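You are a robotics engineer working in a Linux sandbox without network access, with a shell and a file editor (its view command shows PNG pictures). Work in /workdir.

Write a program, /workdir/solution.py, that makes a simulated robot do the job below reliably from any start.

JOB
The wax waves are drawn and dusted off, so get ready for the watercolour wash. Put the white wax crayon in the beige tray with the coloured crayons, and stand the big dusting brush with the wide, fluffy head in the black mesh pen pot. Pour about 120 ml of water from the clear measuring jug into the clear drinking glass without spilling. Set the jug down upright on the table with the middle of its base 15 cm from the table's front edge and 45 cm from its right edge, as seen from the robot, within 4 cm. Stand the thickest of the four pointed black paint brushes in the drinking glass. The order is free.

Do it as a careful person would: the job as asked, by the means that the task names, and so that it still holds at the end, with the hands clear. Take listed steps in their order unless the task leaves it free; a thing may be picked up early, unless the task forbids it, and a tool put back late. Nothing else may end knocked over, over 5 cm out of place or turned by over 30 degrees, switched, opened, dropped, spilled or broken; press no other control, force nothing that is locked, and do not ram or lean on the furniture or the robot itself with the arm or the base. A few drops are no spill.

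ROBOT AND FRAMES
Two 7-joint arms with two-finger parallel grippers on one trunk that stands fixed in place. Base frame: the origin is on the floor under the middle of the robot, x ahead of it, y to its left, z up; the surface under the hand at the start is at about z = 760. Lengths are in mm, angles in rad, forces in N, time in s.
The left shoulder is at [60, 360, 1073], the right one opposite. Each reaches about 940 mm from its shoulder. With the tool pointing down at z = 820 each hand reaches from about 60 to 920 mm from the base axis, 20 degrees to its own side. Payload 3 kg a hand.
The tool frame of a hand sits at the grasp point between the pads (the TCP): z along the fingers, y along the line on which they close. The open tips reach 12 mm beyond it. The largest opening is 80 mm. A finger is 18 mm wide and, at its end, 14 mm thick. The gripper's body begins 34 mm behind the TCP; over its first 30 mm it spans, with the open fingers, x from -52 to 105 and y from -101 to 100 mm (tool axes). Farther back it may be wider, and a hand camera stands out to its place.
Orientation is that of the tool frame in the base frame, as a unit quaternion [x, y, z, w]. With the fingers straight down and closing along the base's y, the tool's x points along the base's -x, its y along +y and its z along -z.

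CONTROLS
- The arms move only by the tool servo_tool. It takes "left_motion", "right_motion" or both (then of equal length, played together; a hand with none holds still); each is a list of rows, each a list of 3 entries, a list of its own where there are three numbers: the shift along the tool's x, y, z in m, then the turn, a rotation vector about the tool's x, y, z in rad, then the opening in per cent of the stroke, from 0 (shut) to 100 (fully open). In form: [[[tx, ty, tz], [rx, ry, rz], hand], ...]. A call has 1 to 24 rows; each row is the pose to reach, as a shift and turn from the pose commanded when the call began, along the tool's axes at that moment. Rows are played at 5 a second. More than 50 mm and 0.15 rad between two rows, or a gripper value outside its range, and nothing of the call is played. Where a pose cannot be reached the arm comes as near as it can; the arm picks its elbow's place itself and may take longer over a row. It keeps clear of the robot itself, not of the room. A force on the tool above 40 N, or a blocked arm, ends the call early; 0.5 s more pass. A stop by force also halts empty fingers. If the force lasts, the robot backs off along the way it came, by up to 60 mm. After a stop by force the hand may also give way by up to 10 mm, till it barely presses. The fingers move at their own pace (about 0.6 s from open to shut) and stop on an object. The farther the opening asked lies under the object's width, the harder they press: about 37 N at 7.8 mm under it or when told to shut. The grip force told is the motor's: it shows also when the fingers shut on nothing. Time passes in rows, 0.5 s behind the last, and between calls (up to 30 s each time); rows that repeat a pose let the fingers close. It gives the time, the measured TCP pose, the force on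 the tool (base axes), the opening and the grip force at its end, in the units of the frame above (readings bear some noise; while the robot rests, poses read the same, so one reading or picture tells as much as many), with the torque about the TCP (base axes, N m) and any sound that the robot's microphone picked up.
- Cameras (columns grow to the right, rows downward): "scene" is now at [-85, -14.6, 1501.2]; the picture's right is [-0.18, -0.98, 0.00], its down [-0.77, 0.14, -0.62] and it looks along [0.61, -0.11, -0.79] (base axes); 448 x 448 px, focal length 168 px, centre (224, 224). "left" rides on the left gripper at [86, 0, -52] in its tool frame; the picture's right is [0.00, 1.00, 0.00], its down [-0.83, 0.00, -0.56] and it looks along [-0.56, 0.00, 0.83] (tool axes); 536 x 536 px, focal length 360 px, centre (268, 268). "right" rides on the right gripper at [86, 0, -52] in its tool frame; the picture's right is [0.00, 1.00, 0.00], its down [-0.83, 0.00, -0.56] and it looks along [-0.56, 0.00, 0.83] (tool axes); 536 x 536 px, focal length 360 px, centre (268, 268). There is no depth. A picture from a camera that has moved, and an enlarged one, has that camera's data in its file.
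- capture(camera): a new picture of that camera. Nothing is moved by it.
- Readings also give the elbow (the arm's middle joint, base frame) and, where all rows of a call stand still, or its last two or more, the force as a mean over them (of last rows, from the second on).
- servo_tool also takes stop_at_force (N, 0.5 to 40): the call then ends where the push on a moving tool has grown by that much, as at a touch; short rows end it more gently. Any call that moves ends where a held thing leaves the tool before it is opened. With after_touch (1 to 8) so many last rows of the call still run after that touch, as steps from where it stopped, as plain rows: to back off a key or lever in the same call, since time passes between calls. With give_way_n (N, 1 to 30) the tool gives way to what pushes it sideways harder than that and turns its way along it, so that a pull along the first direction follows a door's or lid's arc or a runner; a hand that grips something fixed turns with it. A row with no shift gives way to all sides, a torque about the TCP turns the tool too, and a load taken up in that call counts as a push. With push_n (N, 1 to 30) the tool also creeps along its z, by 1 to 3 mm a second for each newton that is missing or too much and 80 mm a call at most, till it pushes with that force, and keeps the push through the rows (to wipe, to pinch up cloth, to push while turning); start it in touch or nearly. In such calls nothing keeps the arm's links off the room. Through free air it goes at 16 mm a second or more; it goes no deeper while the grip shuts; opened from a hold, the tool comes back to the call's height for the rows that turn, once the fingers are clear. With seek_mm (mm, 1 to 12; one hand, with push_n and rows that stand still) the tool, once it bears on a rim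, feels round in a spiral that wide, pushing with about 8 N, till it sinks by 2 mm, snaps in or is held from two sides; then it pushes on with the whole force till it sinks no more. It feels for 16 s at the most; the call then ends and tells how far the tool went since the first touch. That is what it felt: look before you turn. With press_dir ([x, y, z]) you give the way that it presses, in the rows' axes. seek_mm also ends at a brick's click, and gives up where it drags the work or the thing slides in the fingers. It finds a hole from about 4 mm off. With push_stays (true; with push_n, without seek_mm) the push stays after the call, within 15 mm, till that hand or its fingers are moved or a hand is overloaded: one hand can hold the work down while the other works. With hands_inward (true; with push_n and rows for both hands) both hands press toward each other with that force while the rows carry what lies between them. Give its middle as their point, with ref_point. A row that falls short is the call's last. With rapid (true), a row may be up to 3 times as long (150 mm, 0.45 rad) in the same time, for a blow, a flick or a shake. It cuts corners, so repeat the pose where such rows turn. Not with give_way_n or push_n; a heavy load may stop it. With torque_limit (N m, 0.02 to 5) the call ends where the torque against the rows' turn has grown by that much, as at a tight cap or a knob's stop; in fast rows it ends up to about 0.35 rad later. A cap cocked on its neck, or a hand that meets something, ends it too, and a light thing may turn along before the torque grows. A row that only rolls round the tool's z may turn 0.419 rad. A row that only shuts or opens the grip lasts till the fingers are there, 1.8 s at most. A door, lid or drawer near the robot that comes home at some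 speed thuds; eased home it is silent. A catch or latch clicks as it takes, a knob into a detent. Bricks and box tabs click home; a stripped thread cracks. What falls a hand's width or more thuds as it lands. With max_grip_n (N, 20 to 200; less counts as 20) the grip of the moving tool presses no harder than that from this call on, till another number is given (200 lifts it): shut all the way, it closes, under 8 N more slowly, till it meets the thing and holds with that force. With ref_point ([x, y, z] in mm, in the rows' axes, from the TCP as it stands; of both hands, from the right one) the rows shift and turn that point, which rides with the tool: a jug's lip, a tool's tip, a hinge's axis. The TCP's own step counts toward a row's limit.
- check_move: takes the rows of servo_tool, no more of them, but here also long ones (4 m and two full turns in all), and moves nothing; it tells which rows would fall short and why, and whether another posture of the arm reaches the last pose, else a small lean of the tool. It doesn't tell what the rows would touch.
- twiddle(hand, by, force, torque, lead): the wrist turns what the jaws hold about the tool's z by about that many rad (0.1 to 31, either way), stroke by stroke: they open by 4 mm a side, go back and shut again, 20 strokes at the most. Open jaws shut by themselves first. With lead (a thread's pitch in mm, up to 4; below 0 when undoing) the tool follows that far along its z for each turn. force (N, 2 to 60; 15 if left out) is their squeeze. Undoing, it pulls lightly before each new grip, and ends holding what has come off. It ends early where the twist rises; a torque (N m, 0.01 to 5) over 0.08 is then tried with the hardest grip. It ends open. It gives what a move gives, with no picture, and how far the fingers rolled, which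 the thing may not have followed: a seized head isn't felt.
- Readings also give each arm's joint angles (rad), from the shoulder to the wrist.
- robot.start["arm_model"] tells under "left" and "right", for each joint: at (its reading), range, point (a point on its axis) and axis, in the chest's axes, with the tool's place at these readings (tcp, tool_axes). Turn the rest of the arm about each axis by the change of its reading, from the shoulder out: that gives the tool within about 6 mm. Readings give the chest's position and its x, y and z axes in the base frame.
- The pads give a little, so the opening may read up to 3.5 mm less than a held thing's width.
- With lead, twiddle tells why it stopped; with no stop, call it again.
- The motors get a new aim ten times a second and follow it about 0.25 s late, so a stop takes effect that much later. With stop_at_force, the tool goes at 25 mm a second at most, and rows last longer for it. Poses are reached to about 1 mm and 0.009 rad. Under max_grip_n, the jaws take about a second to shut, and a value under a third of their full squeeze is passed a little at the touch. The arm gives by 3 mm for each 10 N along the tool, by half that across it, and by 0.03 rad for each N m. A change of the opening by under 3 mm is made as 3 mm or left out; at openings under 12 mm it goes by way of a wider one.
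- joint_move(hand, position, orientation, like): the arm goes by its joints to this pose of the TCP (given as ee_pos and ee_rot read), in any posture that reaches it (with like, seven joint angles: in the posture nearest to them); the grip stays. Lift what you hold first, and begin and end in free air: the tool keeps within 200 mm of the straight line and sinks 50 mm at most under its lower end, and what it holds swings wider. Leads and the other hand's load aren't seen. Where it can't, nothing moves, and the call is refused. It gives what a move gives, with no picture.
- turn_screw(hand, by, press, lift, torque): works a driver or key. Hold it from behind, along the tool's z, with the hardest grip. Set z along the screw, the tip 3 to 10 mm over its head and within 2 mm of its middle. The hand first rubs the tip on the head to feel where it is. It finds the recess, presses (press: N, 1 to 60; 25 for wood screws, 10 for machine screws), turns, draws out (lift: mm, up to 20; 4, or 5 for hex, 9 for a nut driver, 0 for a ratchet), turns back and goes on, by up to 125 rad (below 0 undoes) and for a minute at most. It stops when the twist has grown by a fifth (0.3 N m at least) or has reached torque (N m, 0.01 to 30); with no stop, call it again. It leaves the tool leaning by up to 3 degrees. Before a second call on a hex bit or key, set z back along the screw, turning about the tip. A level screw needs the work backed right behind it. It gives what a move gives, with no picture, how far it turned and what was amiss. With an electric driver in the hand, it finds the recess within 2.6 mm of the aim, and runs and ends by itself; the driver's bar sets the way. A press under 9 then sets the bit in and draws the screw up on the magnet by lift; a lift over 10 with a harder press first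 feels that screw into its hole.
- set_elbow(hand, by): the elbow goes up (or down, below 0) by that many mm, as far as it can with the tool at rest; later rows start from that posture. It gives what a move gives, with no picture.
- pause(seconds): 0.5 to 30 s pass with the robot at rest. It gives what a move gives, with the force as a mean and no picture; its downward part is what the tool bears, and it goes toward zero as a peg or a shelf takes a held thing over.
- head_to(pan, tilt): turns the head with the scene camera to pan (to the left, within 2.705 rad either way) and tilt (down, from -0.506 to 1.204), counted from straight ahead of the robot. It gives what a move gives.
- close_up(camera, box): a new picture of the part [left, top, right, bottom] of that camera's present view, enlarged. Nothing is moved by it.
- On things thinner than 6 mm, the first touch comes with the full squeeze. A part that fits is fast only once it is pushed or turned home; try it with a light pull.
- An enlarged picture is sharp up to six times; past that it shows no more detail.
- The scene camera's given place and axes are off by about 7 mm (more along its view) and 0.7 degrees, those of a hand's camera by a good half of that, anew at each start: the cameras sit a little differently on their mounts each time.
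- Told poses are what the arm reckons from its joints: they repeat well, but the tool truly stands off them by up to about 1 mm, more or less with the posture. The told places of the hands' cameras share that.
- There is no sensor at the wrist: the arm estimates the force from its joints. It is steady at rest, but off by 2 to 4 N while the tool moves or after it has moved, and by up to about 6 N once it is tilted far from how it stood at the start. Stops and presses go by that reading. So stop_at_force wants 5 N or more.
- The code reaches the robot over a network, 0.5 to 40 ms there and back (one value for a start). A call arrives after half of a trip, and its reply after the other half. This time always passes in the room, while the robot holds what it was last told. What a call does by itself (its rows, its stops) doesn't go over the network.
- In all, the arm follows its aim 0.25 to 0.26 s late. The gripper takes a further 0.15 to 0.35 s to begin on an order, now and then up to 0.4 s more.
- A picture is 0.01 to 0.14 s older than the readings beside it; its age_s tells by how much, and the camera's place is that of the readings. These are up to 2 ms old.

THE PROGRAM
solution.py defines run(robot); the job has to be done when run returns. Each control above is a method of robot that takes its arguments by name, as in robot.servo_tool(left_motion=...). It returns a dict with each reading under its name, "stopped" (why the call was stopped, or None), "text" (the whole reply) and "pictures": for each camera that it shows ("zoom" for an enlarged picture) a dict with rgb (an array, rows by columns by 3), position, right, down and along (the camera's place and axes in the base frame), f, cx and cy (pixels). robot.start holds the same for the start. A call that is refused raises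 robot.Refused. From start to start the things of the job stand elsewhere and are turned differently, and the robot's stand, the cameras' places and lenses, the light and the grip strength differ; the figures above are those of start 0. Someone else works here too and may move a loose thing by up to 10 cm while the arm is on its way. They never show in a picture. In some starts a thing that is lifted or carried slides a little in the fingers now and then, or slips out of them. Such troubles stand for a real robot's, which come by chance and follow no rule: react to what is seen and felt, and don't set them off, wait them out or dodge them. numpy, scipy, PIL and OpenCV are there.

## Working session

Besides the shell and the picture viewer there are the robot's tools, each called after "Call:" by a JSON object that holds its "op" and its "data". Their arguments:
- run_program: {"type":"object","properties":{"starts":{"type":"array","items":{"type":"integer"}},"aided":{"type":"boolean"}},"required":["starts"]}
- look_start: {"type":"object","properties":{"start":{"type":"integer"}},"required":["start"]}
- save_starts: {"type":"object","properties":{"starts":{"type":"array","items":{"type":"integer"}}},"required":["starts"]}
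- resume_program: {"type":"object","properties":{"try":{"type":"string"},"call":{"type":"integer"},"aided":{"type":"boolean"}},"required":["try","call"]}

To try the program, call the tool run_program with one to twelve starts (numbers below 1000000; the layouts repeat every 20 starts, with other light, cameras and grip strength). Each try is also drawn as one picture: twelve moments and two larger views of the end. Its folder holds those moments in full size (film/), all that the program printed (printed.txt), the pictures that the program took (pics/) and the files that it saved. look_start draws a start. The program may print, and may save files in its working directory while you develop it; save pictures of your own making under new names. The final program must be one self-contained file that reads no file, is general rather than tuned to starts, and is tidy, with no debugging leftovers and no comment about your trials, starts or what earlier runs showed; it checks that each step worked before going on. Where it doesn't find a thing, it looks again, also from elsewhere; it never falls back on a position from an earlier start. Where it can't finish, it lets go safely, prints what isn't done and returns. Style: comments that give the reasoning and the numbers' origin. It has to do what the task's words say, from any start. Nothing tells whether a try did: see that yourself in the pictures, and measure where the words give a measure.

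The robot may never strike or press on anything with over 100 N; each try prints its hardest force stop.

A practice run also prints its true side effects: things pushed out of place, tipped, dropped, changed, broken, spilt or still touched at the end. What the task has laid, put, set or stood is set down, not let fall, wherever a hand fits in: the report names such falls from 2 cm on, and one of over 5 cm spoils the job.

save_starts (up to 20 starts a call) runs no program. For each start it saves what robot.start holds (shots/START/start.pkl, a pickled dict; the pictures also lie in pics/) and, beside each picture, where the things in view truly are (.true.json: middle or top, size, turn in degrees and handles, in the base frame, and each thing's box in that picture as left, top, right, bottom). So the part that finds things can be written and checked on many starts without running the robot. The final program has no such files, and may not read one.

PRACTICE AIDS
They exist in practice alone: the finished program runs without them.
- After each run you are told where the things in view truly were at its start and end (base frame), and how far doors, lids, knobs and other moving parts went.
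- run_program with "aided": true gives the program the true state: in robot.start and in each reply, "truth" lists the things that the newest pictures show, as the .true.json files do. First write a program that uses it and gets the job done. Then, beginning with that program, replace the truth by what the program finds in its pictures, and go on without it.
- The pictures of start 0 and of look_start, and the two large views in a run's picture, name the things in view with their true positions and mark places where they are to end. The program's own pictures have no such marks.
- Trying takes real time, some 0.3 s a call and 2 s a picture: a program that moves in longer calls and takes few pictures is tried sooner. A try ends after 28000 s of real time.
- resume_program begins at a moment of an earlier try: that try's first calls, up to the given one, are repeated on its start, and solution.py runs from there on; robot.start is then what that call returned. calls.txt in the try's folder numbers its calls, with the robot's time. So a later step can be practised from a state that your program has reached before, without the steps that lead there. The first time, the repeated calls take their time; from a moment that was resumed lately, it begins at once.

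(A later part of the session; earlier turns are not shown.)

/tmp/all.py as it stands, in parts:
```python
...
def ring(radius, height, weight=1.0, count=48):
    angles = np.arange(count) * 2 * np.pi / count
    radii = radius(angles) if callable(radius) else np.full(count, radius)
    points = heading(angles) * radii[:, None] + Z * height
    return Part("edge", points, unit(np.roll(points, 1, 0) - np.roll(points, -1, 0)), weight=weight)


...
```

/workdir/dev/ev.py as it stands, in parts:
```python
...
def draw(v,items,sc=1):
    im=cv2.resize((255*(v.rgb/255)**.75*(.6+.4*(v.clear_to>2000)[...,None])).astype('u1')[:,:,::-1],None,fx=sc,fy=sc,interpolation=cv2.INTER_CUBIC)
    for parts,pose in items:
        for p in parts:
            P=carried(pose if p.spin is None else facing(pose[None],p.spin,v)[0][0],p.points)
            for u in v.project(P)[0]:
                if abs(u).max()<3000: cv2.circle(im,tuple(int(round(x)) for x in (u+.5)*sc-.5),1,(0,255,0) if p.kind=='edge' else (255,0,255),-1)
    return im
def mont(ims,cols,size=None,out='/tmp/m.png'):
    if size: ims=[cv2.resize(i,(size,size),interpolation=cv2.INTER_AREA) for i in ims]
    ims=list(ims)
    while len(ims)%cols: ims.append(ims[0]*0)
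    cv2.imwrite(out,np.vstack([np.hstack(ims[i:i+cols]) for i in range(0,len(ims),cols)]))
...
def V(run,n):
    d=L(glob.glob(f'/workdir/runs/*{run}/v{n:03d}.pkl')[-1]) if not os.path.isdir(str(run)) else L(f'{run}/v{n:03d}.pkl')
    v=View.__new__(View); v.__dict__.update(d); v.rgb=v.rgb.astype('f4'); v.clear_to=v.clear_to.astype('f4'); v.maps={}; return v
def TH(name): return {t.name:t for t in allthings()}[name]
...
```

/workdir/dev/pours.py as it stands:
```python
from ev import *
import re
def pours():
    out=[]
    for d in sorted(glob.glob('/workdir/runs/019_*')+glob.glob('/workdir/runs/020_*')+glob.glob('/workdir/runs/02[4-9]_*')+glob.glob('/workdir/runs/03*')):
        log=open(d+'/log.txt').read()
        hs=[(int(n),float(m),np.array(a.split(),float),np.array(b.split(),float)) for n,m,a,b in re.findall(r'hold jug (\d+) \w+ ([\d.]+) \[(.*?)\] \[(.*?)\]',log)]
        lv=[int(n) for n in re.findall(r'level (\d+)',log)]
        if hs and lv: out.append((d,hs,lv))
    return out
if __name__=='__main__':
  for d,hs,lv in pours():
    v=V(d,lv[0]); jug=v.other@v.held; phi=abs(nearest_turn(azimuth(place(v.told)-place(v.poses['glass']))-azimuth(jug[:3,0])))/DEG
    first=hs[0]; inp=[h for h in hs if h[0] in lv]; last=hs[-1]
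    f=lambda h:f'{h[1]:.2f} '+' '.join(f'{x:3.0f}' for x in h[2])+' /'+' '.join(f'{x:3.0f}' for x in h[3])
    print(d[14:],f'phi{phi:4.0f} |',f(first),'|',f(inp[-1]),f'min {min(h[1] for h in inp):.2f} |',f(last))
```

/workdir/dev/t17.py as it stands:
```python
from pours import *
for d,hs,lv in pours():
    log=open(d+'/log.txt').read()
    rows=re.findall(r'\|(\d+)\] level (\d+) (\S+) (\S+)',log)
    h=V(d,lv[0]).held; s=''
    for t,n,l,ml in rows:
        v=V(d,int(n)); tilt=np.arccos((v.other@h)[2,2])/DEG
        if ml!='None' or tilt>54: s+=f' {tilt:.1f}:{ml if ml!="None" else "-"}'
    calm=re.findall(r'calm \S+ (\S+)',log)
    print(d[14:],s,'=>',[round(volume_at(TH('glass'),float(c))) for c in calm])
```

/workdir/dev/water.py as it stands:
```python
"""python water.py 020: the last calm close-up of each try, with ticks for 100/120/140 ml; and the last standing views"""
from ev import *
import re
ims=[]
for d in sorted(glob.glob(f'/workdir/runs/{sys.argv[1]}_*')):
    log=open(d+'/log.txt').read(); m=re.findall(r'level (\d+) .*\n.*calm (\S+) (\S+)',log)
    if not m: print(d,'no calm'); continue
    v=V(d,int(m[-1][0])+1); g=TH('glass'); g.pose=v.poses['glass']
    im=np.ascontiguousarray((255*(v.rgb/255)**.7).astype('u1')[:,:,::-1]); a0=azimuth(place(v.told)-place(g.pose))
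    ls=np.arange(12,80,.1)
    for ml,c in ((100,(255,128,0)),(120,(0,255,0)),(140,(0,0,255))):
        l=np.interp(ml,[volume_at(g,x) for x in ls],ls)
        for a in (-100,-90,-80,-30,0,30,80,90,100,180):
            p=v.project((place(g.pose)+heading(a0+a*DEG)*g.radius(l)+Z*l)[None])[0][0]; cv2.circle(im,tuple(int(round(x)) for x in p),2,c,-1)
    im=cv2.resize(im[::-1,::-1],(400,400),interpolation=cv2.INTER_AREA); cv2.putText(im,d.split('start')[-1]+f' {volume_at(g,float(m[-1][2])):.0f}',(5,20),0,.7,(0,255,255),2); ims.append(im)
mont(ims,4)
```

Call:
{"op": "run_program", "data": {"starts": [227,232,233,235,236,237,238,239,244,248]}}

```text
start 227: the program ran to its end; ended at 546 s after 294 calls; force stops 0; side effects: none; picture: runs/031_start227/film.png
truly, at the start (base frame, mm): white wax crayon middle [736.0, 155.0, 768.0], turned 93.0 degrees; crayon tray top [468.0, 276.0, 762.0], turned -99.0 degrees; soft dusting brush middle [297.0, 120.0, 770.0], turned -84.0 degrees; pen pot top [529.0, 434.0, 764.0], turned 86.0 degrees; measuring jug middle [384.0, -183.0, 832.0], turned 170.0 degrees; brush glass middle [443.0, 85.0, 806.0], turned -166.0 degrees; front of the craft table top [405.0, 100.0, 760.0], turned -90.0 degrees; thick paint brush middle [569.0, 70.0, 766.0], turned -104.0 degrees; mixing flap middle [618.0, -71.0, 771.0], turned to 180.0 degrees (shut 0.0, open 180.0); brown paint pan middle [655.0, -127.0, 766.0], turned -101.0 degrees; dark indigo paint pan middle [658.0, -111.0, 766.0], turned -101.0 degrees; pink paint pan middle [661.0, -95.0, 766.0], turned -101.0 degrees; dark green paint pan middle [690.0, -132.0, 766.0], turned -101.0 degrees; orange pan of yellow paint middle [665.0, -72.0, 766.0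], turned -101.0 degrees; red paint pan middle [693.0, -112.0, 766.0], turned -101.0 degrees; olive pan of lemon paint middle [697.0, -95.0, 766.0], turned -101.0 degrees
truly, at the end (base frame, mm): white wax crayon middle [462.0, 247.0, 766.0], turned 132.0 degrees; crayon tray top [468.0, 276.0, 762.0], turned -99.0 degrees; soft dusting brush middle [508.0, 435.0, 849.0], turned 179.0 degrees; pen pot top [529.0, 434.0, 764.0], turned 86.0 degrees; measuring jug middle [430.0, -186.0, 832.0], turned 25.0 degrees; brush glass middle [406.0, 120.0, 806.0], turned -162.0 degrees; front of the craft table top [405.0, 100.0, 760.0], turned -90.0 degrees; thick paint brush middle [370.0, 126.0, 862.0], turned -3.0 degrees; pen pot middle [529.0, 434.0, 809.0], turned 86.0 degrees
truly, parts that move: mixing flap turns from 0 (shut) to 180 (open) degrees: 180 at the start, 180 to 180 on the way, 180 at the end; heat tool switch slides from 0 (shut) to 12 (open) mm: 0 at the start, 0 to 0 on the way, 0 at the end; pan clip slides from 0 (shut) to 1 (open) mm: -0.1 at the start, -0.1 to -0.1 on the way, -0.1 at the end
The glass holds about 126 ml.
Trouble: the jug met something on its way down.
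Trouble: the jug met something on its way down.
The jug stands 147 mm from the front edge and 454 mm from the right one.
Trouble: the thick paint brush slipped out of the fingers.
The jug stands 147 mm from the front edge and 457 mm from the right one.
All done.

start 232: the program ran to its end; ended at 480 s after 249 calls; force stops 0; side effects: none; picture: runs/031_start232/film.png
truly, at the start (base frame, mm): white wax crayon middle [786.0, 205.0, 768.0], turned 93.0 degrees; crayon tray top [471.0, 340.0, 762.0], turned 99.0 degrees; soft dusting brush middle [349.0, 228.0, 770.0], turned 82.0 degrees; pen pot top [590.0, 440.0, 764.0], turned -90.0 degrees; measuring jug middle [478.0, -57.0, 832.0], turned 64.0 degrees; brush glass middle [449.0, 116.0, 806.0], turned -101.0 degrees; front of the craft table top [455.0, 150.0, 760.0], turned -90.0 degrees; thick paint brush middle [628.0, 209.0, 766.0], turned -85.0 degrees; brush glass top [449.0, 116.0, 772.0], turned -101.0 degrees; crayon tray middle [471.0, 340.0, 769.0], turned 99.0 degrees; green wax crayon middle [474.0, 322.0, 766.0], turned -171.0 degrees; blue wax crayon middle [476.0, 311.0, 766.0], turned -170.0 degrees; red wax crayon middle [477.0, 299.0, 766.0], turned -171.0 degrees; orange wax crayon middle [479.0, 288.0, 766.0], turned -170.0 degrees; pen pot middle [590.0, 440.0, 809.0], turned -90.0 degrees; yellow wax crayon middle [481.0, 277.0, 766.0], turned -171.0 degrees
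truly, at the end (base frame, mm): crayon tray top [471.0, 340.0, 762.0], turned 99.0 degrees; soft dusting brush middle [570.0, 441.0, 849.0], turned 179.0 degrees; pen pot top [590.0, 440.0, 764.0], turned -90.0 degrees; measuring jug middle [480.0, -160.0, 832.0], turned -56.0 degrees; brush glass middle [449.0, 116.0, 806.0], turned -101.0 degrees; thick paint brush middle [415.0, 132.0, 862.0], turned -19.0 degrees; brush glass top [449.0, 116.0, 772.0], turned -101.0 degrees; pen pot middle [590.0, 440.0, 809.0], turned -90.0 degrees; crayon tray middle [471.0, 340.0, 769.0], turned 99.0 degrees
truly, parts that move: mixing flap turns from 0 (shut) to 180 (open) degrees: 180 at the start, 180 to 180 on the way, 180 at the end
The glass holds about 122 ml.
The jug stands 153 mm from the front edge and 450 mm from the right one.
Trouble: the thick paint brush slipped out of the fingers.
The jug stands 152 mm from the front edge and 452 mm from the right one.
All done.

start 233: the program ran to its end; ended at 412 s after 212 calls; force stops 0; side effects: none; picture: runs/031_start233/film.png
truly, at the start (base frame, mm): white wax crayon middle [736.0, 105.0, 768.0], turned 93.0 degrees; crayon tray top [466.0, 173.0, 762.0], turned -73.0 degrees; soft dusting brush middle [301.0, 0.0, 770.0], turned -92.0 degrees; pen pot top [529.0, 367.0, 764.0], turned -15.0 degrees; measuring jug middle [368.0, -256.0, 832.0], turned 30.0 degrees; brush glass middle [445.0, -42.0, 806.0], turned -22.0 degrees; front of the craft table top [405.0, 50.0, 760.0], turned -90.0 degrees; thick paint brush middle [581.0, 114.0, 766.0], turned -89.0 degrees; brush glass top [445.0, -42.0, 772.0], turned -22.0 degrees; pen pot middle [529.0, 367.0, 809.0], turned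 -15.0 degrees; fine paint brush middle [672.0, 273.0, 763.0], turned 4.0 degrees; thin paint brush middle [692.0, 265.0, 764.0], turned 7.0 degrees; yellow wax crayon middle [448.0, 234.0, 766.0], turned 17.0 degrees; orange wax crayon middle [451.0, 223.0, 766.0], turned 18.0 degrees; medium paint brush middle [701.0, 284.0, 765.0], turned 0.0 degrees; red wax crayon middle [454.0, 212.0, 766.0], turned 17.0 degrees
truly, at the end (base frame, mm): white wax crayon middle [474.0, 146.0, 766.0], turned 158.0 degrees; crayon tray top [466.0, 173.0, 762.0], turned -73.0 degrees; soft dusting brush middle [509.0, 370.0, 850.0], turned 176.0 degrees; pen pot top [529.0, 367.0, 764.0], turned -15.0 degrees; measuring jug middle [434.0, -255.0, 832.0], turned -29.0 degrees; brush glass middle [445.0, -42.0, 806.0], turned -22.0 degrees; front of the craft table top [405.0, 50.0, 760.0], turned -90.0 degrees; thick paint brush middle [411.0, -28.0, 862.0], turned -17.0 degrees; pen pot middle [529.0, 367.0, 809.0], turned -15.0 degrees; roll of paper tape middle [595.0, -460.0, 766.0], turned -90.0 degrees
truly, parts that move: mixing flap turns from 0 (shut) to 180 (open) degrees: 180 at the start, 180 to 180 on the way, 180 at the end; heat tool switch slides from 0 (shut) to 12 (open) mm: 0 at the start, 0 to 0 on the way, 0 at the end
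The glass holds about 119 ml.
The jug stands 152 mm from the front edge and 449 mm from the right one.
The jug stands 150 mm from the front edge and 450 mm from the right one.
All done.

start 235: the program ran to its end; ended at 483 s after 244 calls; force stops 0; side effects: none; picture: runs/031_start235/film.png
truly, at the start (base frame, mm): white wax crayon middle [686.0, 55.0, 768.0], turned 93.0 degrees; crayon tray top [439.0, 107.0, 762.0], turned -87.0 degrees; soft dusting brush middle [265.0, 192.0, 770.0], turned 69.0 degrees; pen pot top [490.0, 290.0, 764.0], turned -90.0 degrees; measuring jug middle [388.0, -318.0, 832.0], turned -46.0 degrees; brush glass middle [319.0, -43.0, 806.0], turned 1.0 degrees; front of the craft table top [355.0, 0.0, 760.0], turned -90.0 degrees; thick paint brush middle [520.0, 99.0, 766.0], turned -90.0 degrees; mixing flap middle [568.0, -171.0, 771.0], turned to 180.0 degrees (shut 0.0, open 180.0); brown paint pan middle [605.0, -227.0, 766.0], turned -101.0 degrees; dark indigo paint pan middle [608.0, -211.0, 766.0], turned -101.0 degrees; pink paint pan middle [611.0, -195.0, 766.0], turned -101.0 degrees; orange pan of yellow paint middle [615.0, -172.0, 766.0], turned -101.0 degrees; dark violet paint pan middle [619.0, -154.0, 766.0], turned -101.0 degrees; dark green paint pan middle [640.0, -232.0, 766.0], turned -101.0 degrees; red paint pan middle [643.0, -212.0, 766.0], turned -101.0 degrees
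truly, at the end (base frame, mm): white wax crayon middle [442.0, 79.0, 766.0], turned 144.0 degrees; crayon tray top [439.0, 107.0, 762.0], turned -87.0 degrees; soft dusting brush middle [482.0, 309.0, 850.0], turned 108.0 degrees; measuring jug middle [384.0, -306.0, 832.0], turned -24.0 degrees; brush glass middle [319.0, -43.0, 806.0], turned 1.0 degrees; front of the craft table top [355.0, 0.0, 760.0], turned -90.0 degrees; thick paint brush middle [285.0, -58.0, 862.0], turned 20.0 degrees; roll of paper tape middle [545.0, -510.0, 766.0], turned -90.0 degrees; heat tool switch middle [669.0, -603.0, 815.0], slid to 0.0 (shut 0.0, open 12.0); flat greeting card middle [590.0, 530.0, 760.0], turned -93.0 degrees
truly, parts that move: mixing flap turns from 0 (shut) to 180 (open) degrees: 180 at the start, 180 to 180 on the way, 180 at the end; heat tool switch slides from 0 (shut) to 12 (open) mm: 0 at the start, 0 to 0 on the way, 0 at the end; watercolour tin lid turns from 0 (shut) to 180 (open) degrees: 180 at the start, 180 to 180 on the way, 180 at the end
The glass holds about 121 ml.
The jug stands 151 mm from the front edge and 449 mm from the right one.
Trouble: the thick paint brush slipped out of the fingers.
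The jug stands 150 mm from the front edge and 451 mm from the right one.
All done.

start 236: the program ran to its end; ended at 407 s after 213 calls; force stops 0; side effects: none; picture: runs/031_start236/film.png
truly, at the start (base frame, mm): white wax crayon middle [786.0, 5.0, 768.0], turned 93.0 degrees; crayon tray top [381.0, 258.0, 762.0], turned -1.0 degrees; soft dusting brush middle [380.0, 30.0, 770.0], turned -90.0 degrees; pen pot top [586.0, 251.0, 764.0], turned -172.0 degrees; measuring jug middle [534.0, -350.0, 832.0], turned 167.0 degrees; brush glass middle [456.0, -73.0, 806.0], turned -170.0 degrees; front of the craft table top [455.0, -50.0, 760.0], turned -90.0 degrees; thick paint brush middle [592.0, -91.0, 766.0], turned 115.0 degrees; pen pot middle [586.0, 251.0, 809.0], turned -172.0 degrees; mixing flap middle [668.0, -221.0, 771.0], turned to 180.0 degrees (shut 0.0, open 180.0); fine paint brush middle [722.0, 173.0, 763.0], turned 4.0 degrees; brown paint pan middle [705.0, -277.0, 766.0], turned -101.0 degrees; dark indigo paint pan middle [708.0, -261.0, 766.0], turned -101.0 degrees; thin paint brush middle [742.0, 165.0, 764.0], turned 7.0 degrees; pink paint pan middle [711.0, -245.0, 766.0], turned -101.0 degrees; medium paint brush middle [751.0, 184.0, 765.0], turned 0.0 degrees
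truly, at the end (base frame, mm): white wax crayon middle [413.0, 255.0, 766.0], turned -129.0 degrees; crayon tray top [381.0, 258.0, 762.0], turned -1.0 degrees; soft dusting brush middle [567.0, 259.0, 849.0], turned 164.0 degrees; pen pot top [586.0, 251.0, 764.0], turned -172.0 degrees; measuring jug middle [475.0, -360.0, 832.0], turned -59.0 degrees; brush glass middle [456.0, -73.0, 806.0], turned -170.0 degrees; front of the craft table top [455.0, -50.0, 760.0], turned -90.0 degrees; thick paint brush middle [420.0, -79.0, 862.0], turned 3.0 degrees
truly, parts that move: mixing flap turns from 0 (shut) to 180 (open) degrees: 180 at the start, 180 to 180 on the way, 180 at the end; pan clip slides from 0 (shut) to 1 (open) mm: -0.1 at the start, -0.1 to -0.1 on the way, -0.1 at the end
The glass holds about 119 ml.
The jug stands 149 mm from the front edge and 450 mm from the right one.
The jug stands 148 mm from the front edge and 449 mm from the right one.
All done.

start 237: the program ran to its end; ended at 448 s after 230 calls; force stops 0; side effects: none; picture: runs/031_start237/film.png
truly, at the start (base frame, mm): white wax crayon middle [786.0, 5.0, 768.0], turned 93.0 degrees; crayon tray top [452.0, 254.0, 762.0], turned 2.0 degrees; soft dusting brush middle [380.0, 30.0, 770.0], turned -90.0 degrees; pen pot top [589.0, 326.0, 764.0], turned 83.0 degrees; measuring jug middle [429.0, -416.0, 832.0], turned 177.0 degrees; brush glass middle [525.0, -96.0, 806.0], turned 101.0 degrees; front of the craft table top [455.0, -50.0, 760.0], turned -90.0 degrees; thick paint brush middle [588.0, 108.0, 766.0], turned -88.0 degrees; brush glass top [525.0, -96.0, 772.0], turned 101.0 degrees; pen pot middle [589.0, 326.0, 809.0],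 turned 83.0 degrees; mixing flap middle [668.0, -221.0, 771.0], turned to 180.0 degrees (shut 0.0, open 180.0); brown paint pan middle [705.0, -277.0, 766.0], turned -101.0 degrees; dark indigo paint pan middle [708.0, -261.0, 766.0], turned -101.0 degrees; pink paint pan middle [711.0, -245.0, 766.0], turned -101.0 degrees; orange pan of yellow paint middle [715.0, -223.0, 766.0], turned -101.0 degrees; dark violet paint pan middle [719.0, -204.0, 766.0], turned -101.0 degrees
truly, at the end (base frame, mm): white wax crayon middle [484.0, 255.0, 766.0], turned -126.0 degrees; crayon tray top [452.0, 254.0, 762.0], turned 2.0 degrees; soft dusting brush middle [569.0, 329.0, 849.0], turned 169.0 degrees; pen pot top [589.0, 326.0, 764.0], turned 83.0 degrees; measuring jug middle [478.0, -362.0, 832.0], turned -59.0 degrees; brush glass middle [525.0, -96.0, 806.0], turned 101.0 degrees; front of the craft table top [455.0, -50.0, 760.0], turned -90.0 degrees; thick paint brush middle [488.0, -93.0, 861.0], turned -3.0 degrees
truly, parts that move: mixing flap turns from 0 (shut) to 180 (open) degrees: 180 at the start, 180 to 180 on the way, 180 at the end; watercolour tin lid turns from 0 (shut) to 180 (open) degrees: 180 at the start, 180 to 180 on the way, 180 at the end; pan clip slides from 0 (shut) to 1 (open) mm: -0.1 at the start, -0.1 to -0.1 on the way, -0.1 at the end; heat tool switch slides from 0 (shut) to 12 (open) mm: 0 at the start, 0 to 0 on the way, 0 at the end
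The glass holds about 118 ml.
The jug stands 153 mm from the front edge and 449 mm from the right one.
The jug stands 151 mm from the front edge and 450 mm from the right one.
All done.

start 238: the program ran to its end; ended at 443 s after 227 calls; force stops 0; side effects: none; picture: runs/031_start238/film.png
truly, at the start (base frame, mm): white wax crayon middle [786.0, 105.0, 768.0], turned 93.0 degrees; crayon tray top [446.0, 393.0, 762.0], turned 75.0 degrees; soft dusting brush middle [388.0, 110.0, 770.0], turned 94.0 degrees; pen pot top [582.0, 323.0, 764.0], turned -76.0 degrees; measuring jug middle [400.0, -311.0, 832.0], turned 15.0 degrees; brush glass middle [475.0, 12.0, 806.0], turned 113.0 degrees; front of the craft table top [455.0, 50.0, 760.0], turned -90.0 degrees; thick paint brush middle [611.0, 117.0, 766.0], turned 121.0 degrees; brush glass top [475.0, 12.0, 772.0], turned 113.0 degrees; pen pot middle [582.0, 323.0, 809.0], turned -76.0 degrees; mixing flap middle [668.0, -121.0, 771.0], turned to 180.0 degrees (shut 0.0, open 180.0); yellow wax crayon middle [430.0, 331.0, 766.0], turned 165.0 degrees; orange wax crayon middle [433.0, 342.0, 766.0], turned 166.0 degrees; red wax crayon middle [436.0, 353.0, 766.0], turned 165.0 degrees; blue wax crayon middle [439.0, 364.0, 766.0], turned 166.0 degrees; green wax crayon middle [441.0, 376.0, 766.0], turned 165.0 degrees
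truly, at the end (base frame, mm): white wax crayon middle [451.0, 426.0, 766.0], turned -53.0 degrees; crayon tray top [446.0, 393.0, 762.0], turned 75.0 degrees; soft dusting brush middle [562.0, 328.0, 849.0], turned 164.0 degrees; pen pot top [582.0, 323.0, 764.0], turned -76.0 degrees; measuring jug middle [479.0, -264.0, 832.0], turned -58.0 degrees; brush glass middle [475.0, 12.0, 806.0], turned 113.0 degrees; front of the craft table top [455.0, 50.0, 760.0], turned -90.0 degrees; thick paint brush middle [438.0, 6.0, 862.0], turned 2.0 degrees; crayon tray middle [446.0, 393.0, 769.0], turned 75.0 degrees; green wax crayon middle [441.0, 375.0, 766.0], turned 165.0 degrees; blue wax crayon middle [439.0, 364.0, 766.0], turned 166.0 degrees; red wax crayon middle [436.0, 353.0, 766.0], turned 165.0 degrees; orange wax crayon middle [433.0, 342.0, 766.0], turned 166.0 degrees
truly, parts that move: mixing flap turns from 0 (shut) to 180 (open) degrees: 180 at the start, 180 to 180 on the way, 180 at the end; heat tool switch slides from 0 (shut) to 12 (open) mm: 0 at the start, 0 to 0 on the way, 0 at the end; watercolour tin lid turns from 0 (shut) to 180 (open) degrees: 180 at the start, 180 to 180 on the way, 180 at the end
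The glass holds about 124 ml.
The jug stands 153 mm from the front edge and 449 mm from the right one.
The jug stands 152 mm from the front edge and 450 mm from the right one.
All done.

start 239: the program ran to its end; ended at 438 s after 233 calls; force stops 0; side effects: none; picture: runs/031_start239/film.png
truly, at the start (base frame, mm): white wax crayon middle [786.0, 105.0, 768.0], turned 93.0 degrees; crayon tray top [496.0, 224.0, 762.0], turned -65.0 degrees; soft dusting brush middle [356.0, 186.0, 770.0], turned -84.0 degrees; pen pot top [578.0, 380.0, 764.0], turned 104.0 degrees; measuring jug middle [410.0, -315.0, 832.0], turned -61.0 degrees; brush glass middle [472.0, 51.0, 806.0], turned -135.0 degrees; front of the craft table top [455.0, 50.0, 760.0], turned -90.0 degrees; thick paint brush middle [641.0, 19.0, 766.0], turned 91.0 degrees; pen pot middle [578.0, 380.0, 809.0], turned 104.0 degrees; mixing flap middle [668.0, -121.0, 771.0], turned to 180.0 degrees (shut 0.0, open 180.0); brown paint pan middle [705.0, -177.0, 766.0], turned -101.0 degrees; dark indigo paint pan middle [708.0, -161.0, 766.0], turned -101.0 degrees; pink paint pan middle [711.0, -145.0, 766.0], turned -101.0 degrees; orange pan of yellow paint middle [715.0, -122.0, 766.0], turned -101.0 degrees; dark violet paint pan middle [719.0, -104.0, 766.0], turned -101.0 degrees; dark green paint pan middle [740.0, -182.0, 766.0], turned -101.0 degrees
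truly, at the end (base frame, mm): white wax crayon middle [510.0, 197.0, 766.0], turned 63.0 degrees; crayon tray top [496.0, 224.0, 762.0], turned -65.0 degrees; soft dusting brush middle [558.0, 382.0, 850.0], turned -179.0 degrees; pen pot top [578.0, 380.0, 764.0], turned 104.0 degrees; measuring jug middle [480.0, -261.0, 832.0], turned -53.0 degrees; brush glass middle [472.0, 51.0, 806.0], turned -134.0 degrees; front of the craft table top [455.0, 50.0, 760.0], turned -90.0 degrees; thick paint brush middle [436.0, 56.0, 862.0], turned -3.0 degrees; pen pot middle [578.0, 380.0, 809.0], turned 104.0 degrees
truly, parts that move: mixing flap turns from 0 (shut) to 180 (open) degrees: 180 at the start, 167.5 to 180 on the way, 180 at the end; pan clip slides from 0 (shut) to 1 (open) mm: -0.1 at the start, -0.1 to -0.1 on the way, -0.1 at the end
The glass holds about 125 ml.
The jug stands 151 mm from the front edge and 450 mm from the right one.
Trouble: the thick paint brush slipped out of the fingers.
The jug stands 152 mm from the front edge and 450 mm from the right one.
All done.

start 244: the program ran to its end; ended at 397 s after 209 calls; force stops 0; side effects: none; picture: runs/031_start244/film.png
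truly, at the start (base frame, mm): white wax crayon middle [686.0, 55.0, 768.0], turned 93.0 degrees; crayon tray top [346.0, 40.0, 762.0], turned -40.0 degrees; soft dusting brush middle [329.0, 284.0, 770.0], turned -12.0 degrees; measuring jug middle [430.0, -230.0, 832.0], turned -155.0 degrees; brush glass middle [261.0, -115.0, 806.0], turned 106.0 degrees; front of the craft table top [355.0, 0.0, 760.0], turned -90.0 degrees; thick paint brush middle [537.0, 67.0, 766.0], turned 73.0 degrees; mixing flap middle [568.0, -171.0, 771.0], turned to 180.0 degrees (shut 0.0, open 180.0); pink paint pan middle [611.0, -195.0, 766.0], turned -101.0 degrees; orange pan of yellow paint middle [615.0, -173.0, 766.0], turned -101.0 degrees; dark indigo paint pan middle [608.0, -211.0, 766.0], turned -101.0 degrees; dark violet paint pan middle [619.0, -154.0, 766.0], turned -101.0 degrees; brown paint pan middle [605.0, -227.0, 766.0], turned -101.0 degrees; crimson paint pan middle [623.0, -133.0, 766.0], turned -101.0 degrees; watercolour tin middle [631.0, -183.0, 766.0], turned -101.0 degrees; olive pan of lemon paint middle [647.0, -196.0, 766.0], turned -101.0 degrees
truly, at the end (base frame, mm): white wax crayon middle [371.0, 23.0, 766.0], turned 89.0 degrees; crayon tray top [346.0, 40.0, 762.0], turned -40.0 degrees; soft dusting brush middle [455.0, 399.0, 850.0], turned 178.0 degrees; measuring jug middle [382.0, -301.0, 832.0], turned -27.0 degrees; brush glass middle [261.0, -115.0, 806.0], turned 106.0 degrees; front of the craft table top [355.0, 0.0, 760.0], turned -90.0 degrees; thick paint brush middle [228.0, -131.0, 861.0], turned 27.0 degrees; pen pot middle [475.0, 401.0, 809.0], turned 105.0 degrees; roll of paper tape middle [545.0, -510.0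, 766.0], turned -90.0 degrees; heat tool switch middle [669.0, -603.0, 815.0], slid to 0.0 (shut 0.0, open 12.0); flat greeting card middle [590.0, 530.0, 760.0], turned -93.0 degrees
truly, parts that move: mixing flap turns from 0 (shut) to 180 (open) degrees: 180 at the start, 180 to 180 on the way, 180 at the end; heat tool switch slides from 0 (shut) to 12 (open) mm: 0 at the start, 0 to 0 on the way, 0 at the end; watercolour tin lid turns from 0 (shut) to 180 (open) degrees: 180 at the start, 180 to 180 on the way, 180 at the end
The glass holds about 123 ml.
The jug stands 149 mm from the front edge and 452 mm from the right one.
The jug stands 151 mm from the front edge and 451 mm from the right one.
All done.

start 248: the program ran to its end; ended at 445 s after 233 calls; force stops 0; side effects: none; picture: runs/031_start248/film.png
truly, at the start (base frame, mm): white wax crayon middle [736.0, 5.0, 768.0], turned 93.0 degrees; crayon tray top [358.0, 276.0, 762.0], turned 104.0 degrees; soft dusting brush middle [297.0, 52.0, 770.0], turned 87.0 degrees; measuring jug middle [379.0, -411.0, 832.0], turned 85.0 degrees; brush glass middle [432.0, -79.0, 806.0], turned 32.0 degrees; front of the craft table top [405.0, -50.0, 760.0], turned -90.0 degrees; thick paint brush middle [541.0, -125.0, 766.0], turned -75.0 degrees; brush glass top [432.0, -79.0, 772.0], turned 32.0 degrees; mixing flap middle [618.0, -221.0, 771.0], turned to 180.0 degrees (shut 0.0, open 180.0); brown paint pan middle [655.0, -277.0, 766.0], turned -101.0 degrees; dark indigo paint pan middle [658.0, -261.0, 766.0], turned -101.0 degrees; pink paint pan middle [661.0, -245.0, 766.0], turned -101.0 degrees; orange pan of yellow paint middle [665.0, -223.0, 766.0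], turned -101.0 degrees; dark violet paint pan middle [669.0, -204.0, 766.0], turned -101.0 degrees; crimson paint pan middle [673.0, -183.0, 766.0], turned -101.0 degrees; watercolour tin middle [681.0, -233.0, 766.0], turned -101.0 degrees
truly, at the end (base frame, mm): white wax crayon middle [352.0, 305.0, 766.0], turned 52.0 degrees; crayon tray top [358.0, 276.0, 762.0], turned 104.0 degrees; soft dusting brush middle [517.0, 338.0, 849.0], turned -176.0 degrees; pen pot top [538.0, 339.0, 764.0], turned -175.0 degrees; measuring jug middle [436.0, -373.0, 832.0], turned -59.0 degrees; brush glass middle [432.0, -79.0, 806.0], turned 32.0 degrees; front of the craft table top [405.0, -50.0, 760.0], turned -90.0 degrees; thick paint brush middle [395.0, -84.0, 862.0], turned 3.0 degrees; roll of paper tape middle [595.0, -560.0, 766.0], turned -90.0 degrees; pen pot middle [538.0, 339.0, 809.0], turned -175.0 degrees
truly, parts that move: mixing flap turns from 0 (shut) to 180 (open) degrees: 180 at the start, 180 to 180 on the way, 180 at the end; pan clip slides from 0 (shut) to 1 (open) mm: -0.1 at the start, -0.1 to -0.1 on the way, -0.1 at the end; watercolour tin lid turns from 0 (shut) to 180 (open) degrees: 180 at the start, 180 to 180 on the way, 180 at the end; heat tool switch slides from 0 (shut) to 12 (open) mm: 0 at the start, 0 to 0 on the way, 0 at the end
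The glass holds about 122 ml.
The jug stands 157 mm from the front edge and 436 mm from the right one.
Trouble: the thick paint brush has been moved.
The jug stands 160 mm from the front edge and 438 mm from the right one.
All done.
```

```bash
cd /workdir/dev; python t17.py | tail -10; python water.py 031; grep -A22 " calm " ../runs/031_start227/log.txt | cut -c1-150; echo; grep -A8 " calm " ../runs/031_start248/log.txt | cut -c1-150; for s in 227 232 235 239; do echo == $s; grep -B3 -A3 "TROUBLE the thick" ../runs/031_start$s/log.txt | cut -c1-150; done
```

```text
031_start227  55.7:- 57.5:- 59.7:- 61.8:0 63.6:21 65.6:42 67.6:76 69.0:106 69.9:121 64.1:122 => [126]
031_start232  55.0:- 57.4:- 59.2:- 61.3:- 63.3:- 65.2:0 67.5:36 69.4:67 71.6:93 72.2:109 73.0:119 67.1:119 => [122]
031_start233  55.1:- 57.0:- 59.1:- 61.0:- 63.0:0 65.3:29 67.3:61 69.2:83 70.3:104 70.8:115 65.2:111 => [119]
031_start235  54.9:- 56.9:- 58.7:- 60.8:- 62.7:12 65.0:29 66.9:61 68.7:85 69.9:113 70.4:122 64.6:119 => [121]
031_start236  54.5:- 56.6:- 58.7:- 60.7:3 62.2:29 64.5:63 66.7:104 67.3:121 61.4:119 => [119]
031_start237  54.5:- 56.7:- 58.7:- 60.6:- 62.8:- 64.7:12 66.6:40 68.8:76 70.3:102 70.9:117 65.1:113 => [118]
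031_start238  54.5:- 56.2:- 58.5:- 60.5:- 62.6:0 64.6:21 66.5:51 68.6:81 70.0:100 70.7:113 71.4:122 65.2:117 => [124]
031_start239  55.0:- 57.0:- 59.0:- 61.2:19 63.1:44 65.0:78 66.4:102 67.5:122 61.4:122 => [125]
031_start244  55.7:- 57.7:- 59.9:- 61.7:0 63.7:19 66.0:58 67.7:80 69.3:102 70.1:113 70.2:121 64.6:121 => [123]
031_start248  54.7:- 56.8:- 58.6:- 60.9:0 62.9:28 64.9:67 66.6:98 67.5:121 61.6:117 => [122]
[1030|287] calm 46.0 47.0
[1085|303] route 30.0
[1121|317] best right 1 (1.5, 0) 71 (486.5,-157.9,913.1 y122 t4) [ 0.2  0.1  0.3  2.4 -0.   0.7  1.5]
[1139|324] best left 8 (2.6, 0) 45 (555.7,38.1,1096.0 y61 t26) [ 0.5  0.1 -0.   1.9  0.5  1.2 -1.8]
[1141|324] hold jug 47 True 0.65 [ 0.9 -3.   0.5] [ 0.5  0.  15.1] (412.9,-206.3,791.6 y32 t5)
[1141|324] route 0
[1148|326] best right 1 (0.1, 0) 75 (489.0,-159.0,917.5 y121 t3) [0.1 0.  0.3 2.5 0.1 0.6 1.4]
[1150|326] hold jug 48 True 0.52 [-1.5 -2.   1.3] [ -0.5   0.2 -11.8] (423.7,-194.8,813.2 y29 t2)
[1151|326] route 0
[1157|329] best right 1 (0.1, 0) 75 (487.9,-158.0,891.6 y121 t3) [0.1 0.1 0.3 2.5 0.  0.6 1.4]
[1159|329] hold jug 49 True 0.71 [-2.1 -1.7 -0.1] [ -0.5  -2.1 -11.2] (420.2,-198.7,788.6 y31 t1)
[1170|333] felt right 11.1 (489.3,-155.7,882.8 y120 t3) [1.1, -0.5, -4.6]
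[1173|335] TROUBLE the jug met something on its way down
[1189|341] route 0
[1193|342] best right 1 (1.1, 0) 73 (489.8,-157.0,892.1 y120 t3) [ 0.2  0.1  0.3  2.5 -0.   0.6  1.5]
[1209|349] best left 8 (4.3, 0) 45 (557.2,39.3,1095.5 y60 t26) [ 0.5  0.1 -0.   1.9  0.5  1.2 -1.8]
[1211|349] hold jug 50 True 0.71 [-2.7 -2.  -0.6] [ -0.2  -3.6 -12.1] (420.5,-198.9,790.3 y31 t1)
[1222|353] felt right 9.7 (490.7,-155.9,880.5 y119 t4) [0.4, -0.9, -4.2]
[1225|355] TROUBLE the jug met something on its way down
[1241|361] route 0
[1244|363] best right 1 (1.0, 0) 70 (490.9,-156.5,889.6 y119 t3) [ 0.2  0.1  0.3  2.4 -0.   0.6  1.5]
[1261|369] best left 8 (4.5, 0) 45 (556.2,39.2,1095.7 y60 t26) [ 0.4  0.1 -0.   1.9  0.5  1.2 -1.8]
[1262|369] hold jug 51 False 0.71 [-2.7 -2.  -0.6] [ -0.2  -3.6 -12.1] (420.1,-197.2,789.2 y30 t0)

[986|280] calm 44.5 46.0
[1036|295] route 30.0
[1043|298] best right 10 (1.5, 0) 67 (458.2,-412.7,906.2 y-151 t1) [-0.3 -0.1  0.2  2.7  0.   0.5 -0.6]
[1054|303] best left 14 (1.9, 0) 36 (350.4,-83.9,1093.6 y105 t26) [ 0.2 -0.3  0.7  2.4  0.6  0.6 -0.8]
[1056|303] hold jug 42 True 0.71 [ 0.2 -0.8 -0.5] [ 1.2 -1.6 -0.2] (421.9,-347.6,791.4 y-60 t2)
[1073|311] felt right 8.0 (459.1,-413.6,874.8 y-151 t1) [-1.8, -1.3, -2.9]
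[1085|316] spot jug [43] True (426.9,-361.3,760.0 y-58 t0) same 0.60 other 0.4
[1100|324] best left 8 (4.5, 0) 6 (538.4,-108.2,853.7 y120 t0) [ 0.4  0.7  0.5  1.7 -0.4  0.8 -0. ]
[1105|328] best right 48 (0.2, 0) 59 (340.9,-234.8,1097.3 y-120 t6) [ 0.1 -0.9  0.2  2.8  0.3  1.2 -0.9]
== 227
[1357|413] spot thick paint brush [56] True (569.0,68.8,766.0 y-105 t0) same 0.88 other 0.55
[1372|423] just_moved thick paint brush 57 False
[1380|427] took thick paint brush left (575.2,92.6,775.9 y-105 t25) at [-25.  -0.  10.] width 9.8 20.4
[1384|429] TROUBLE the thick paint brush slipped out of the fingers
[1399|439] best left 68 (0.0, 0) 242 (574.0,89.8,1031.4 y-105 t29) [0.  0.1 0.4 2.1 0.6 1.  1.4]
[1401|439] spot thick paint brush [58] True (570.2,71.1,766.0 y-105 t0) same 0.90 other 0.57
[1410|445] best left 33 (-2.8, 0) 188 (514.2,85.9,991.0 y165 t9) [ 0.1  0.1  0.4  2.1 -0.   1.1  0.3]
== 232
[1167|351] just_moved thick paint brush 50 False
[1175|355] took thick paint brush left (625.6,231.9,775.9 y-85 t25) at [-25.   0.  10.] width 10.0 21.8
[1176|355] best left None None 0 (625.6,232.2,790.5 y-84 t25) [-0.1  0.6  0.3  2.1  0.7  0.5  1.2]
[1190|362] TROUBLE the thick paint brush slipped out of the fingers
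[1198|368] best left 72 (0.0, 0) 242 (627.7,230.1,1032.0 y-90 t29) [-0.1  0.1  0.2  2.1  0.6  1.   1.4]
[1200|368] spot thick paint brush [51] True (627.8,207.9,766.0 y-86 t0) same 0.87 other 0.59
[1209|374] best left 36 (-2.8, 0) 188 (569.0,207.3,990.4 y180 t9) [-0.   0.1  0.3  2.1  0.   1.1  0.3]
== 235
[1169|347] just_moved thick paint brush 48 False
[1176|351] took thick paint brush left (525.4,118.7,775.9 y-90 t25) at [-25.   0.  10.] width 9.9 27.1
[1177|351] best left None None 0 (524.8,118.8,790.8 y-90 t25) [-0.3  0.6  0.7  2.4  0.3  0.2  1.5]
[1191|358] TROUBLE the thick paint brush slipped out of the fingers
[1200|363] best left 72 (0.0, 0) 250 (524.6,114.7,1031.8 y-90 t29) [-0.6 -0.1  1.   2.3  0.8  0.9  1.4]
[1202|363] spot thick paint brush [49] True (527.3,95.9,766.0 y-91 t0) same 0.90 other 0.82
[1211|370] best left 36 (-2.8, 0) 194 (469.4,97.4,990.4 y180 t9) [-0.5 -0.   1.1  2.3  0.1  1.   0.5]
== 239
[1044|315] spot thick paint brush [45] True (641.3,20.0,766.0 y91 t0) same 0.92 other 0.58
[1058|325] just_moved thick paint brush 46 False
[1070|329] took thick paint brush left (641.7,-4.6,775.9 y91 t25) at [-25.   0.  10.] width 9.6 38.9
[1083|333] TROUBLE the thick paint brush slipped out of the fingers
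[1096|342] best left 20 (0.0, 0) 228 (590.3,5.2,1032.2 y75 t29) [ 0.1  0.6  0.8  1.5 -0.8  1.6 -0.8]
[1099|342] spot thick paint brush [47] True (597.9,13.9,766.0 y83 t0) same 0.83 other 0.81
[1108|348] best left 0 (-2.8, 0) 184 (657.0,14.1,990.3 y-0 t9) [-0.3  0.8  1.1  1.7 -0.9  1.1 -2.1]
```

View /tmp/m.png

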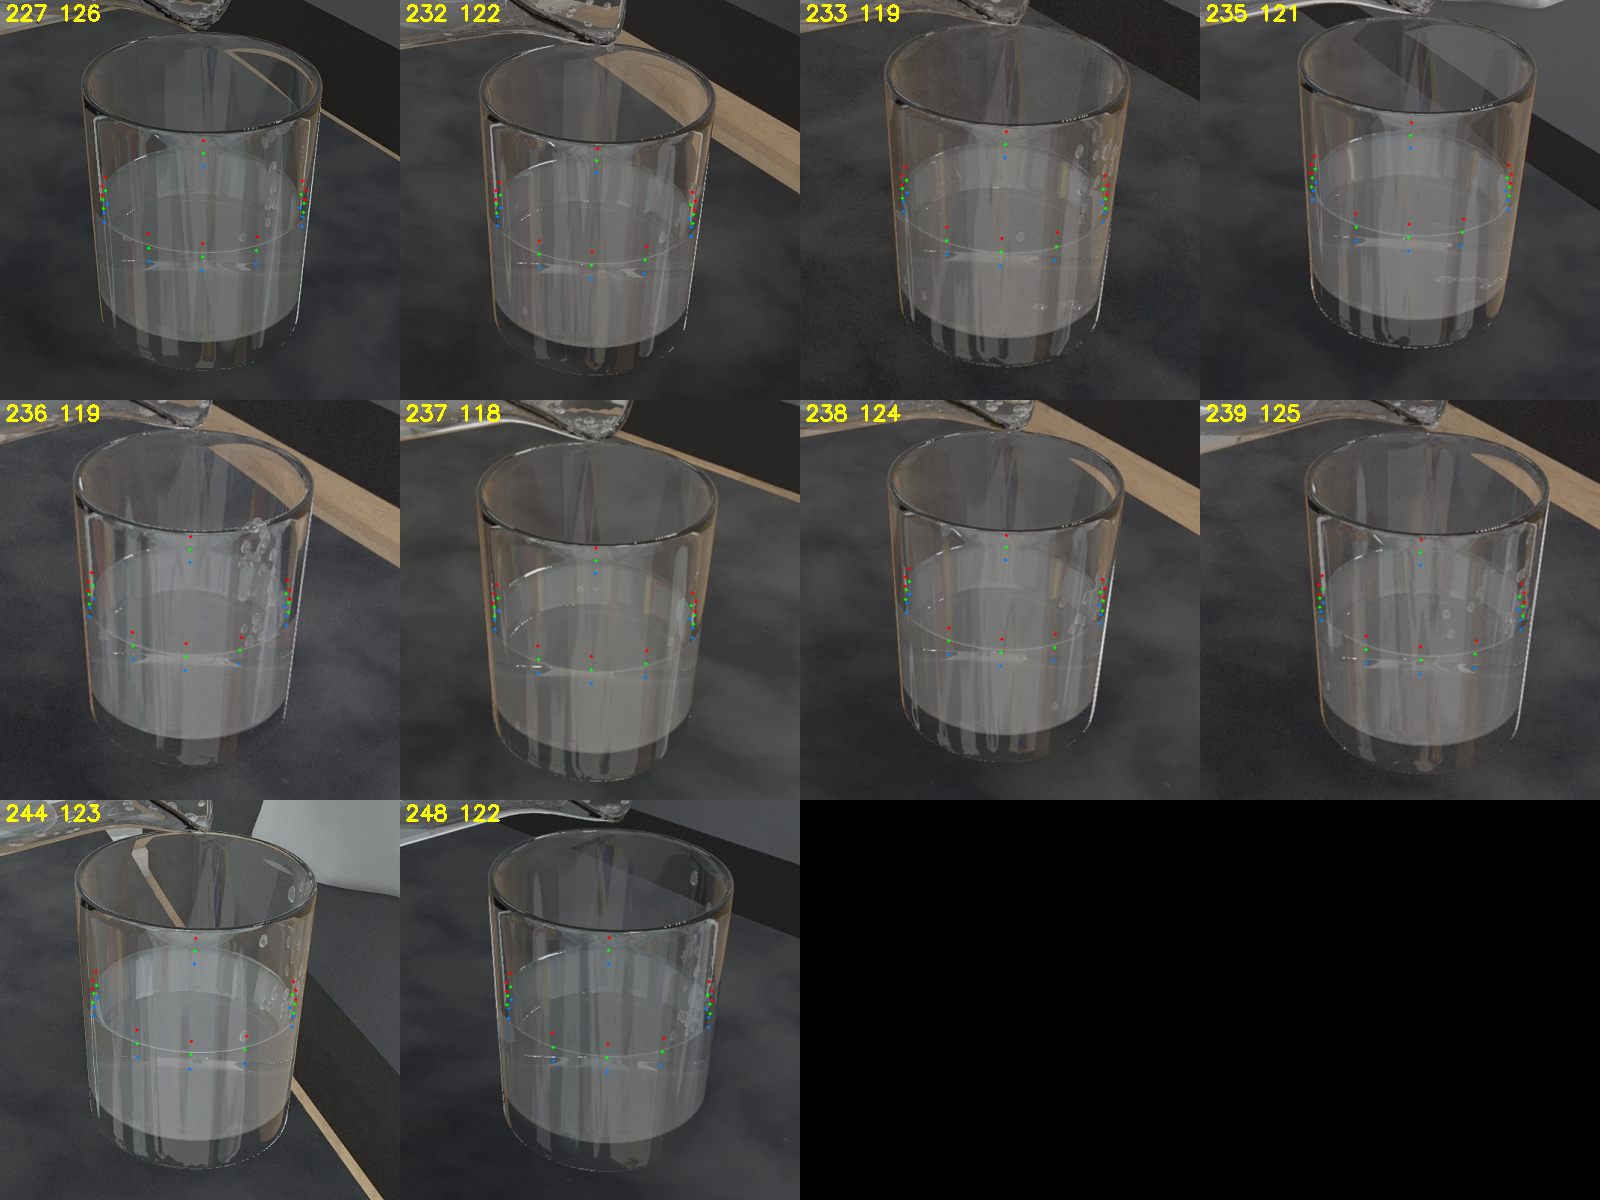

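```bash
cd /workdir/dev; grep -A30 " calm " ../runs/031_start227/log.txt | tail -8 | cut -c1-150; grep "hold jug" ../runs/031_start227/log.txt | cut -c1-110| head -24; cat > t48.py <<'EOF'
from ev import *
j=TH('jug'); ims=[]; parts=[*j.parts,ring(50.5,.5)]
for run,n,m in (('031_start227',47,48),('031_start227',48,49),('031_start227',49,50),('031_start227',51,51),('031_start248',42,42),('031_start248',43,None)):
    v=V(run,n); p=v.other@V(run,m).held if m else V(run,44).poses['jug']
    ims.append(draw(v,[(parts,p)])[::-1,::-1])
mont(ims,3,536)
EOF
python t48.py
```

```text
[1262|369] route 0
[1266|371] best right 1 (0.0, 0) 70 (491.1,-155.7,890.9 y120 t3) [ 0.2  0.1  0.3  2.4 -0.   0.6  1.5]
[1277|376] best left 18 (4.7, 0) 45 (228.6,-5.6,1094.3 y135 t26) [ 0.5 -0.8  0.7  2.8  0.5  0.7  0. ]
[1280|376] hold jug 52 True 0.67 [-3.5 -2.3 -0.2] [-4.8  2.4  8.3] (428.7,-198.0,767.8 y30 t1)
[1280|376] route 0
[1287|379] best right 1 (0.0, 0) 72 (485.1,-155.4,911.4 y120 t4) [0.2 0.1 0.3 2.4 0.  0.7 1.5]
[1290|379] hold jug 53 True 0.56 [-3.7 -2.9 -0. ] [-3.5  1.5  6.6] (420.3,-198.2,791.3 y30 t1)
[1309|387] felt right 6.5 (486.6,-155.1,880.4 y120 t5) [0.6, 0.6, -3.1]
[494|238] hold jug 26 True 0.58 [-3.9 -0.6  0.2] [1.1 2.6 6.7] (462.4,-82.0,777.8 y-76 t4)
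[500|241] hold jug 27 True 0.68 [-4.2 -1.2  0.3] [1.4 2.4 6.4] (457.0,-76.0,790.0 y-75 t1)
[509|245] hold jug 28 True 0.62 [-5.  -0.7 -0. ] [1.4 1.8 5.2] (454.3,-58.3,800.7 y-74 t13)
[514|247] hold jug 29 True 0.57 [-6.2 -1.2  0.4] [-0.5  3.8  3.7] (447.8,-41.1,814.9 y-76 t25)
[521|250] hold jug 30 True 0.65 [-5.8 -1.8  1.3] [-1.6  3.5  5.5] (439.6,-12.7,830.9 y-76 t34)
[525|251] hold jug 31 True 0.63 [-5.8 -1.5  1.4] [-2.8  3.6  5.8] (443.6,-18.1,834.6 y-75 t40)
[530|253] hold jug 32 True 0.62 [-4.9 -1.9  2. ] [-1.8  3.4  6.1] (445.2,-19.5,839.8 y-76 t44)
[539|254] hold jug 33 True 0.63 [-4.9 -2.   2.4] [-1.9  3.3  6. ] (445.6,-27.3,846.0 y-76 t49)
[561|257] hold jug 34 True 0.63 [-4.7 -2.   2.1] [-1.4  3.2  6.1] (446.6,-27.1,848.4 y-74 t51)
[582|259] hold jug 35 True 0.58 [-5.  -1.5  1.9] [-2.3  2.9  6.5] (445.3,-29.7,852.0 y-74 t53)
[604|262] hold jug 36 True 0.60 [-4.3 -2.   2.4] [-1.8  3.   6.2] (446.0,-27.9,854.8 y-76 t54)
[630|265] hold jug 37 True 0.64 [-4.1 -2.   1.6] [-1.3  3.2  7.6] (446.4,-30.1,857.3 y-74 t56)
[656|267] hold jug 38 True 0.66 [-4.  -1.6  1.8] [-0.9  2.9  7.7] (447.8,-31.2,861.0 y-75 t58)
[692|270] hold jug 39 True 0.67 [-4.  -1.9  1.5] [-0.5  3.   7.4] (446.5,-30.8,864.8 y-75 t60)
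[748|272] hold jug 40 True 0.67 [-3.8 -1.8  1.8] [-1.6  3.   8.5] (446.7,-31.1,867.7 y-76 t62)
[809|275] hold jug 41 True 0.66 [-3.8 -1.6  1.3] [-0.5  2.5  8.8] (447.4,-31.8,870.6 y-74 t64)
[867|277] hold jug 42 True 0.64 [-3.3 -1.3  1.8] [-1.5  2.4  9.9] (447.6,-30.7,874.2 y-76 t65)
[922|280] hold jug 43 True 0.65 [-3.6 -1.9  1.5] [-0.9  2.4  8.6] (445.6,-30.8,878.4 y-75 t67)
[977|282] hold jug 44 True 0.64 [-3.2 -1.2  2. ] [-1.3  2.3  9.6] (449.7,-30.8,877.8 y-77 t67)
[1141|324] hold jug 47 True 0.65 [ 0.9 -3.   0.5] [ 0.5  0.  15.1] (412.9,-206.3,791.6 y32 t5)
[1150|326] hold jug 48 True 0.52 [-1.5 -2.   1.3] [ -0.5   0.2 -11.8] (423.7,-194.8,813.2 y29 t2)
[1159|329] hold jug 49 True 0.71 [-2.1 -1.7 -0.1] [ -0.5  -2.1 -11.2] (420.2,-198.7,788.6 y31 t1)
[1211|349] hold jug 50 True 0.71 [-2.7 -2.  -0.6] [ -0.2  -3.6 -12.1] (420.5,-198.9,790.3 y31 t1)
[1262|369] hold jug 51 False 0.71 [-2.7 -2.  -0.6] [ -0.2  -3.6 -12.1] (420.1,-197.2,789.2 y30 t0)
```

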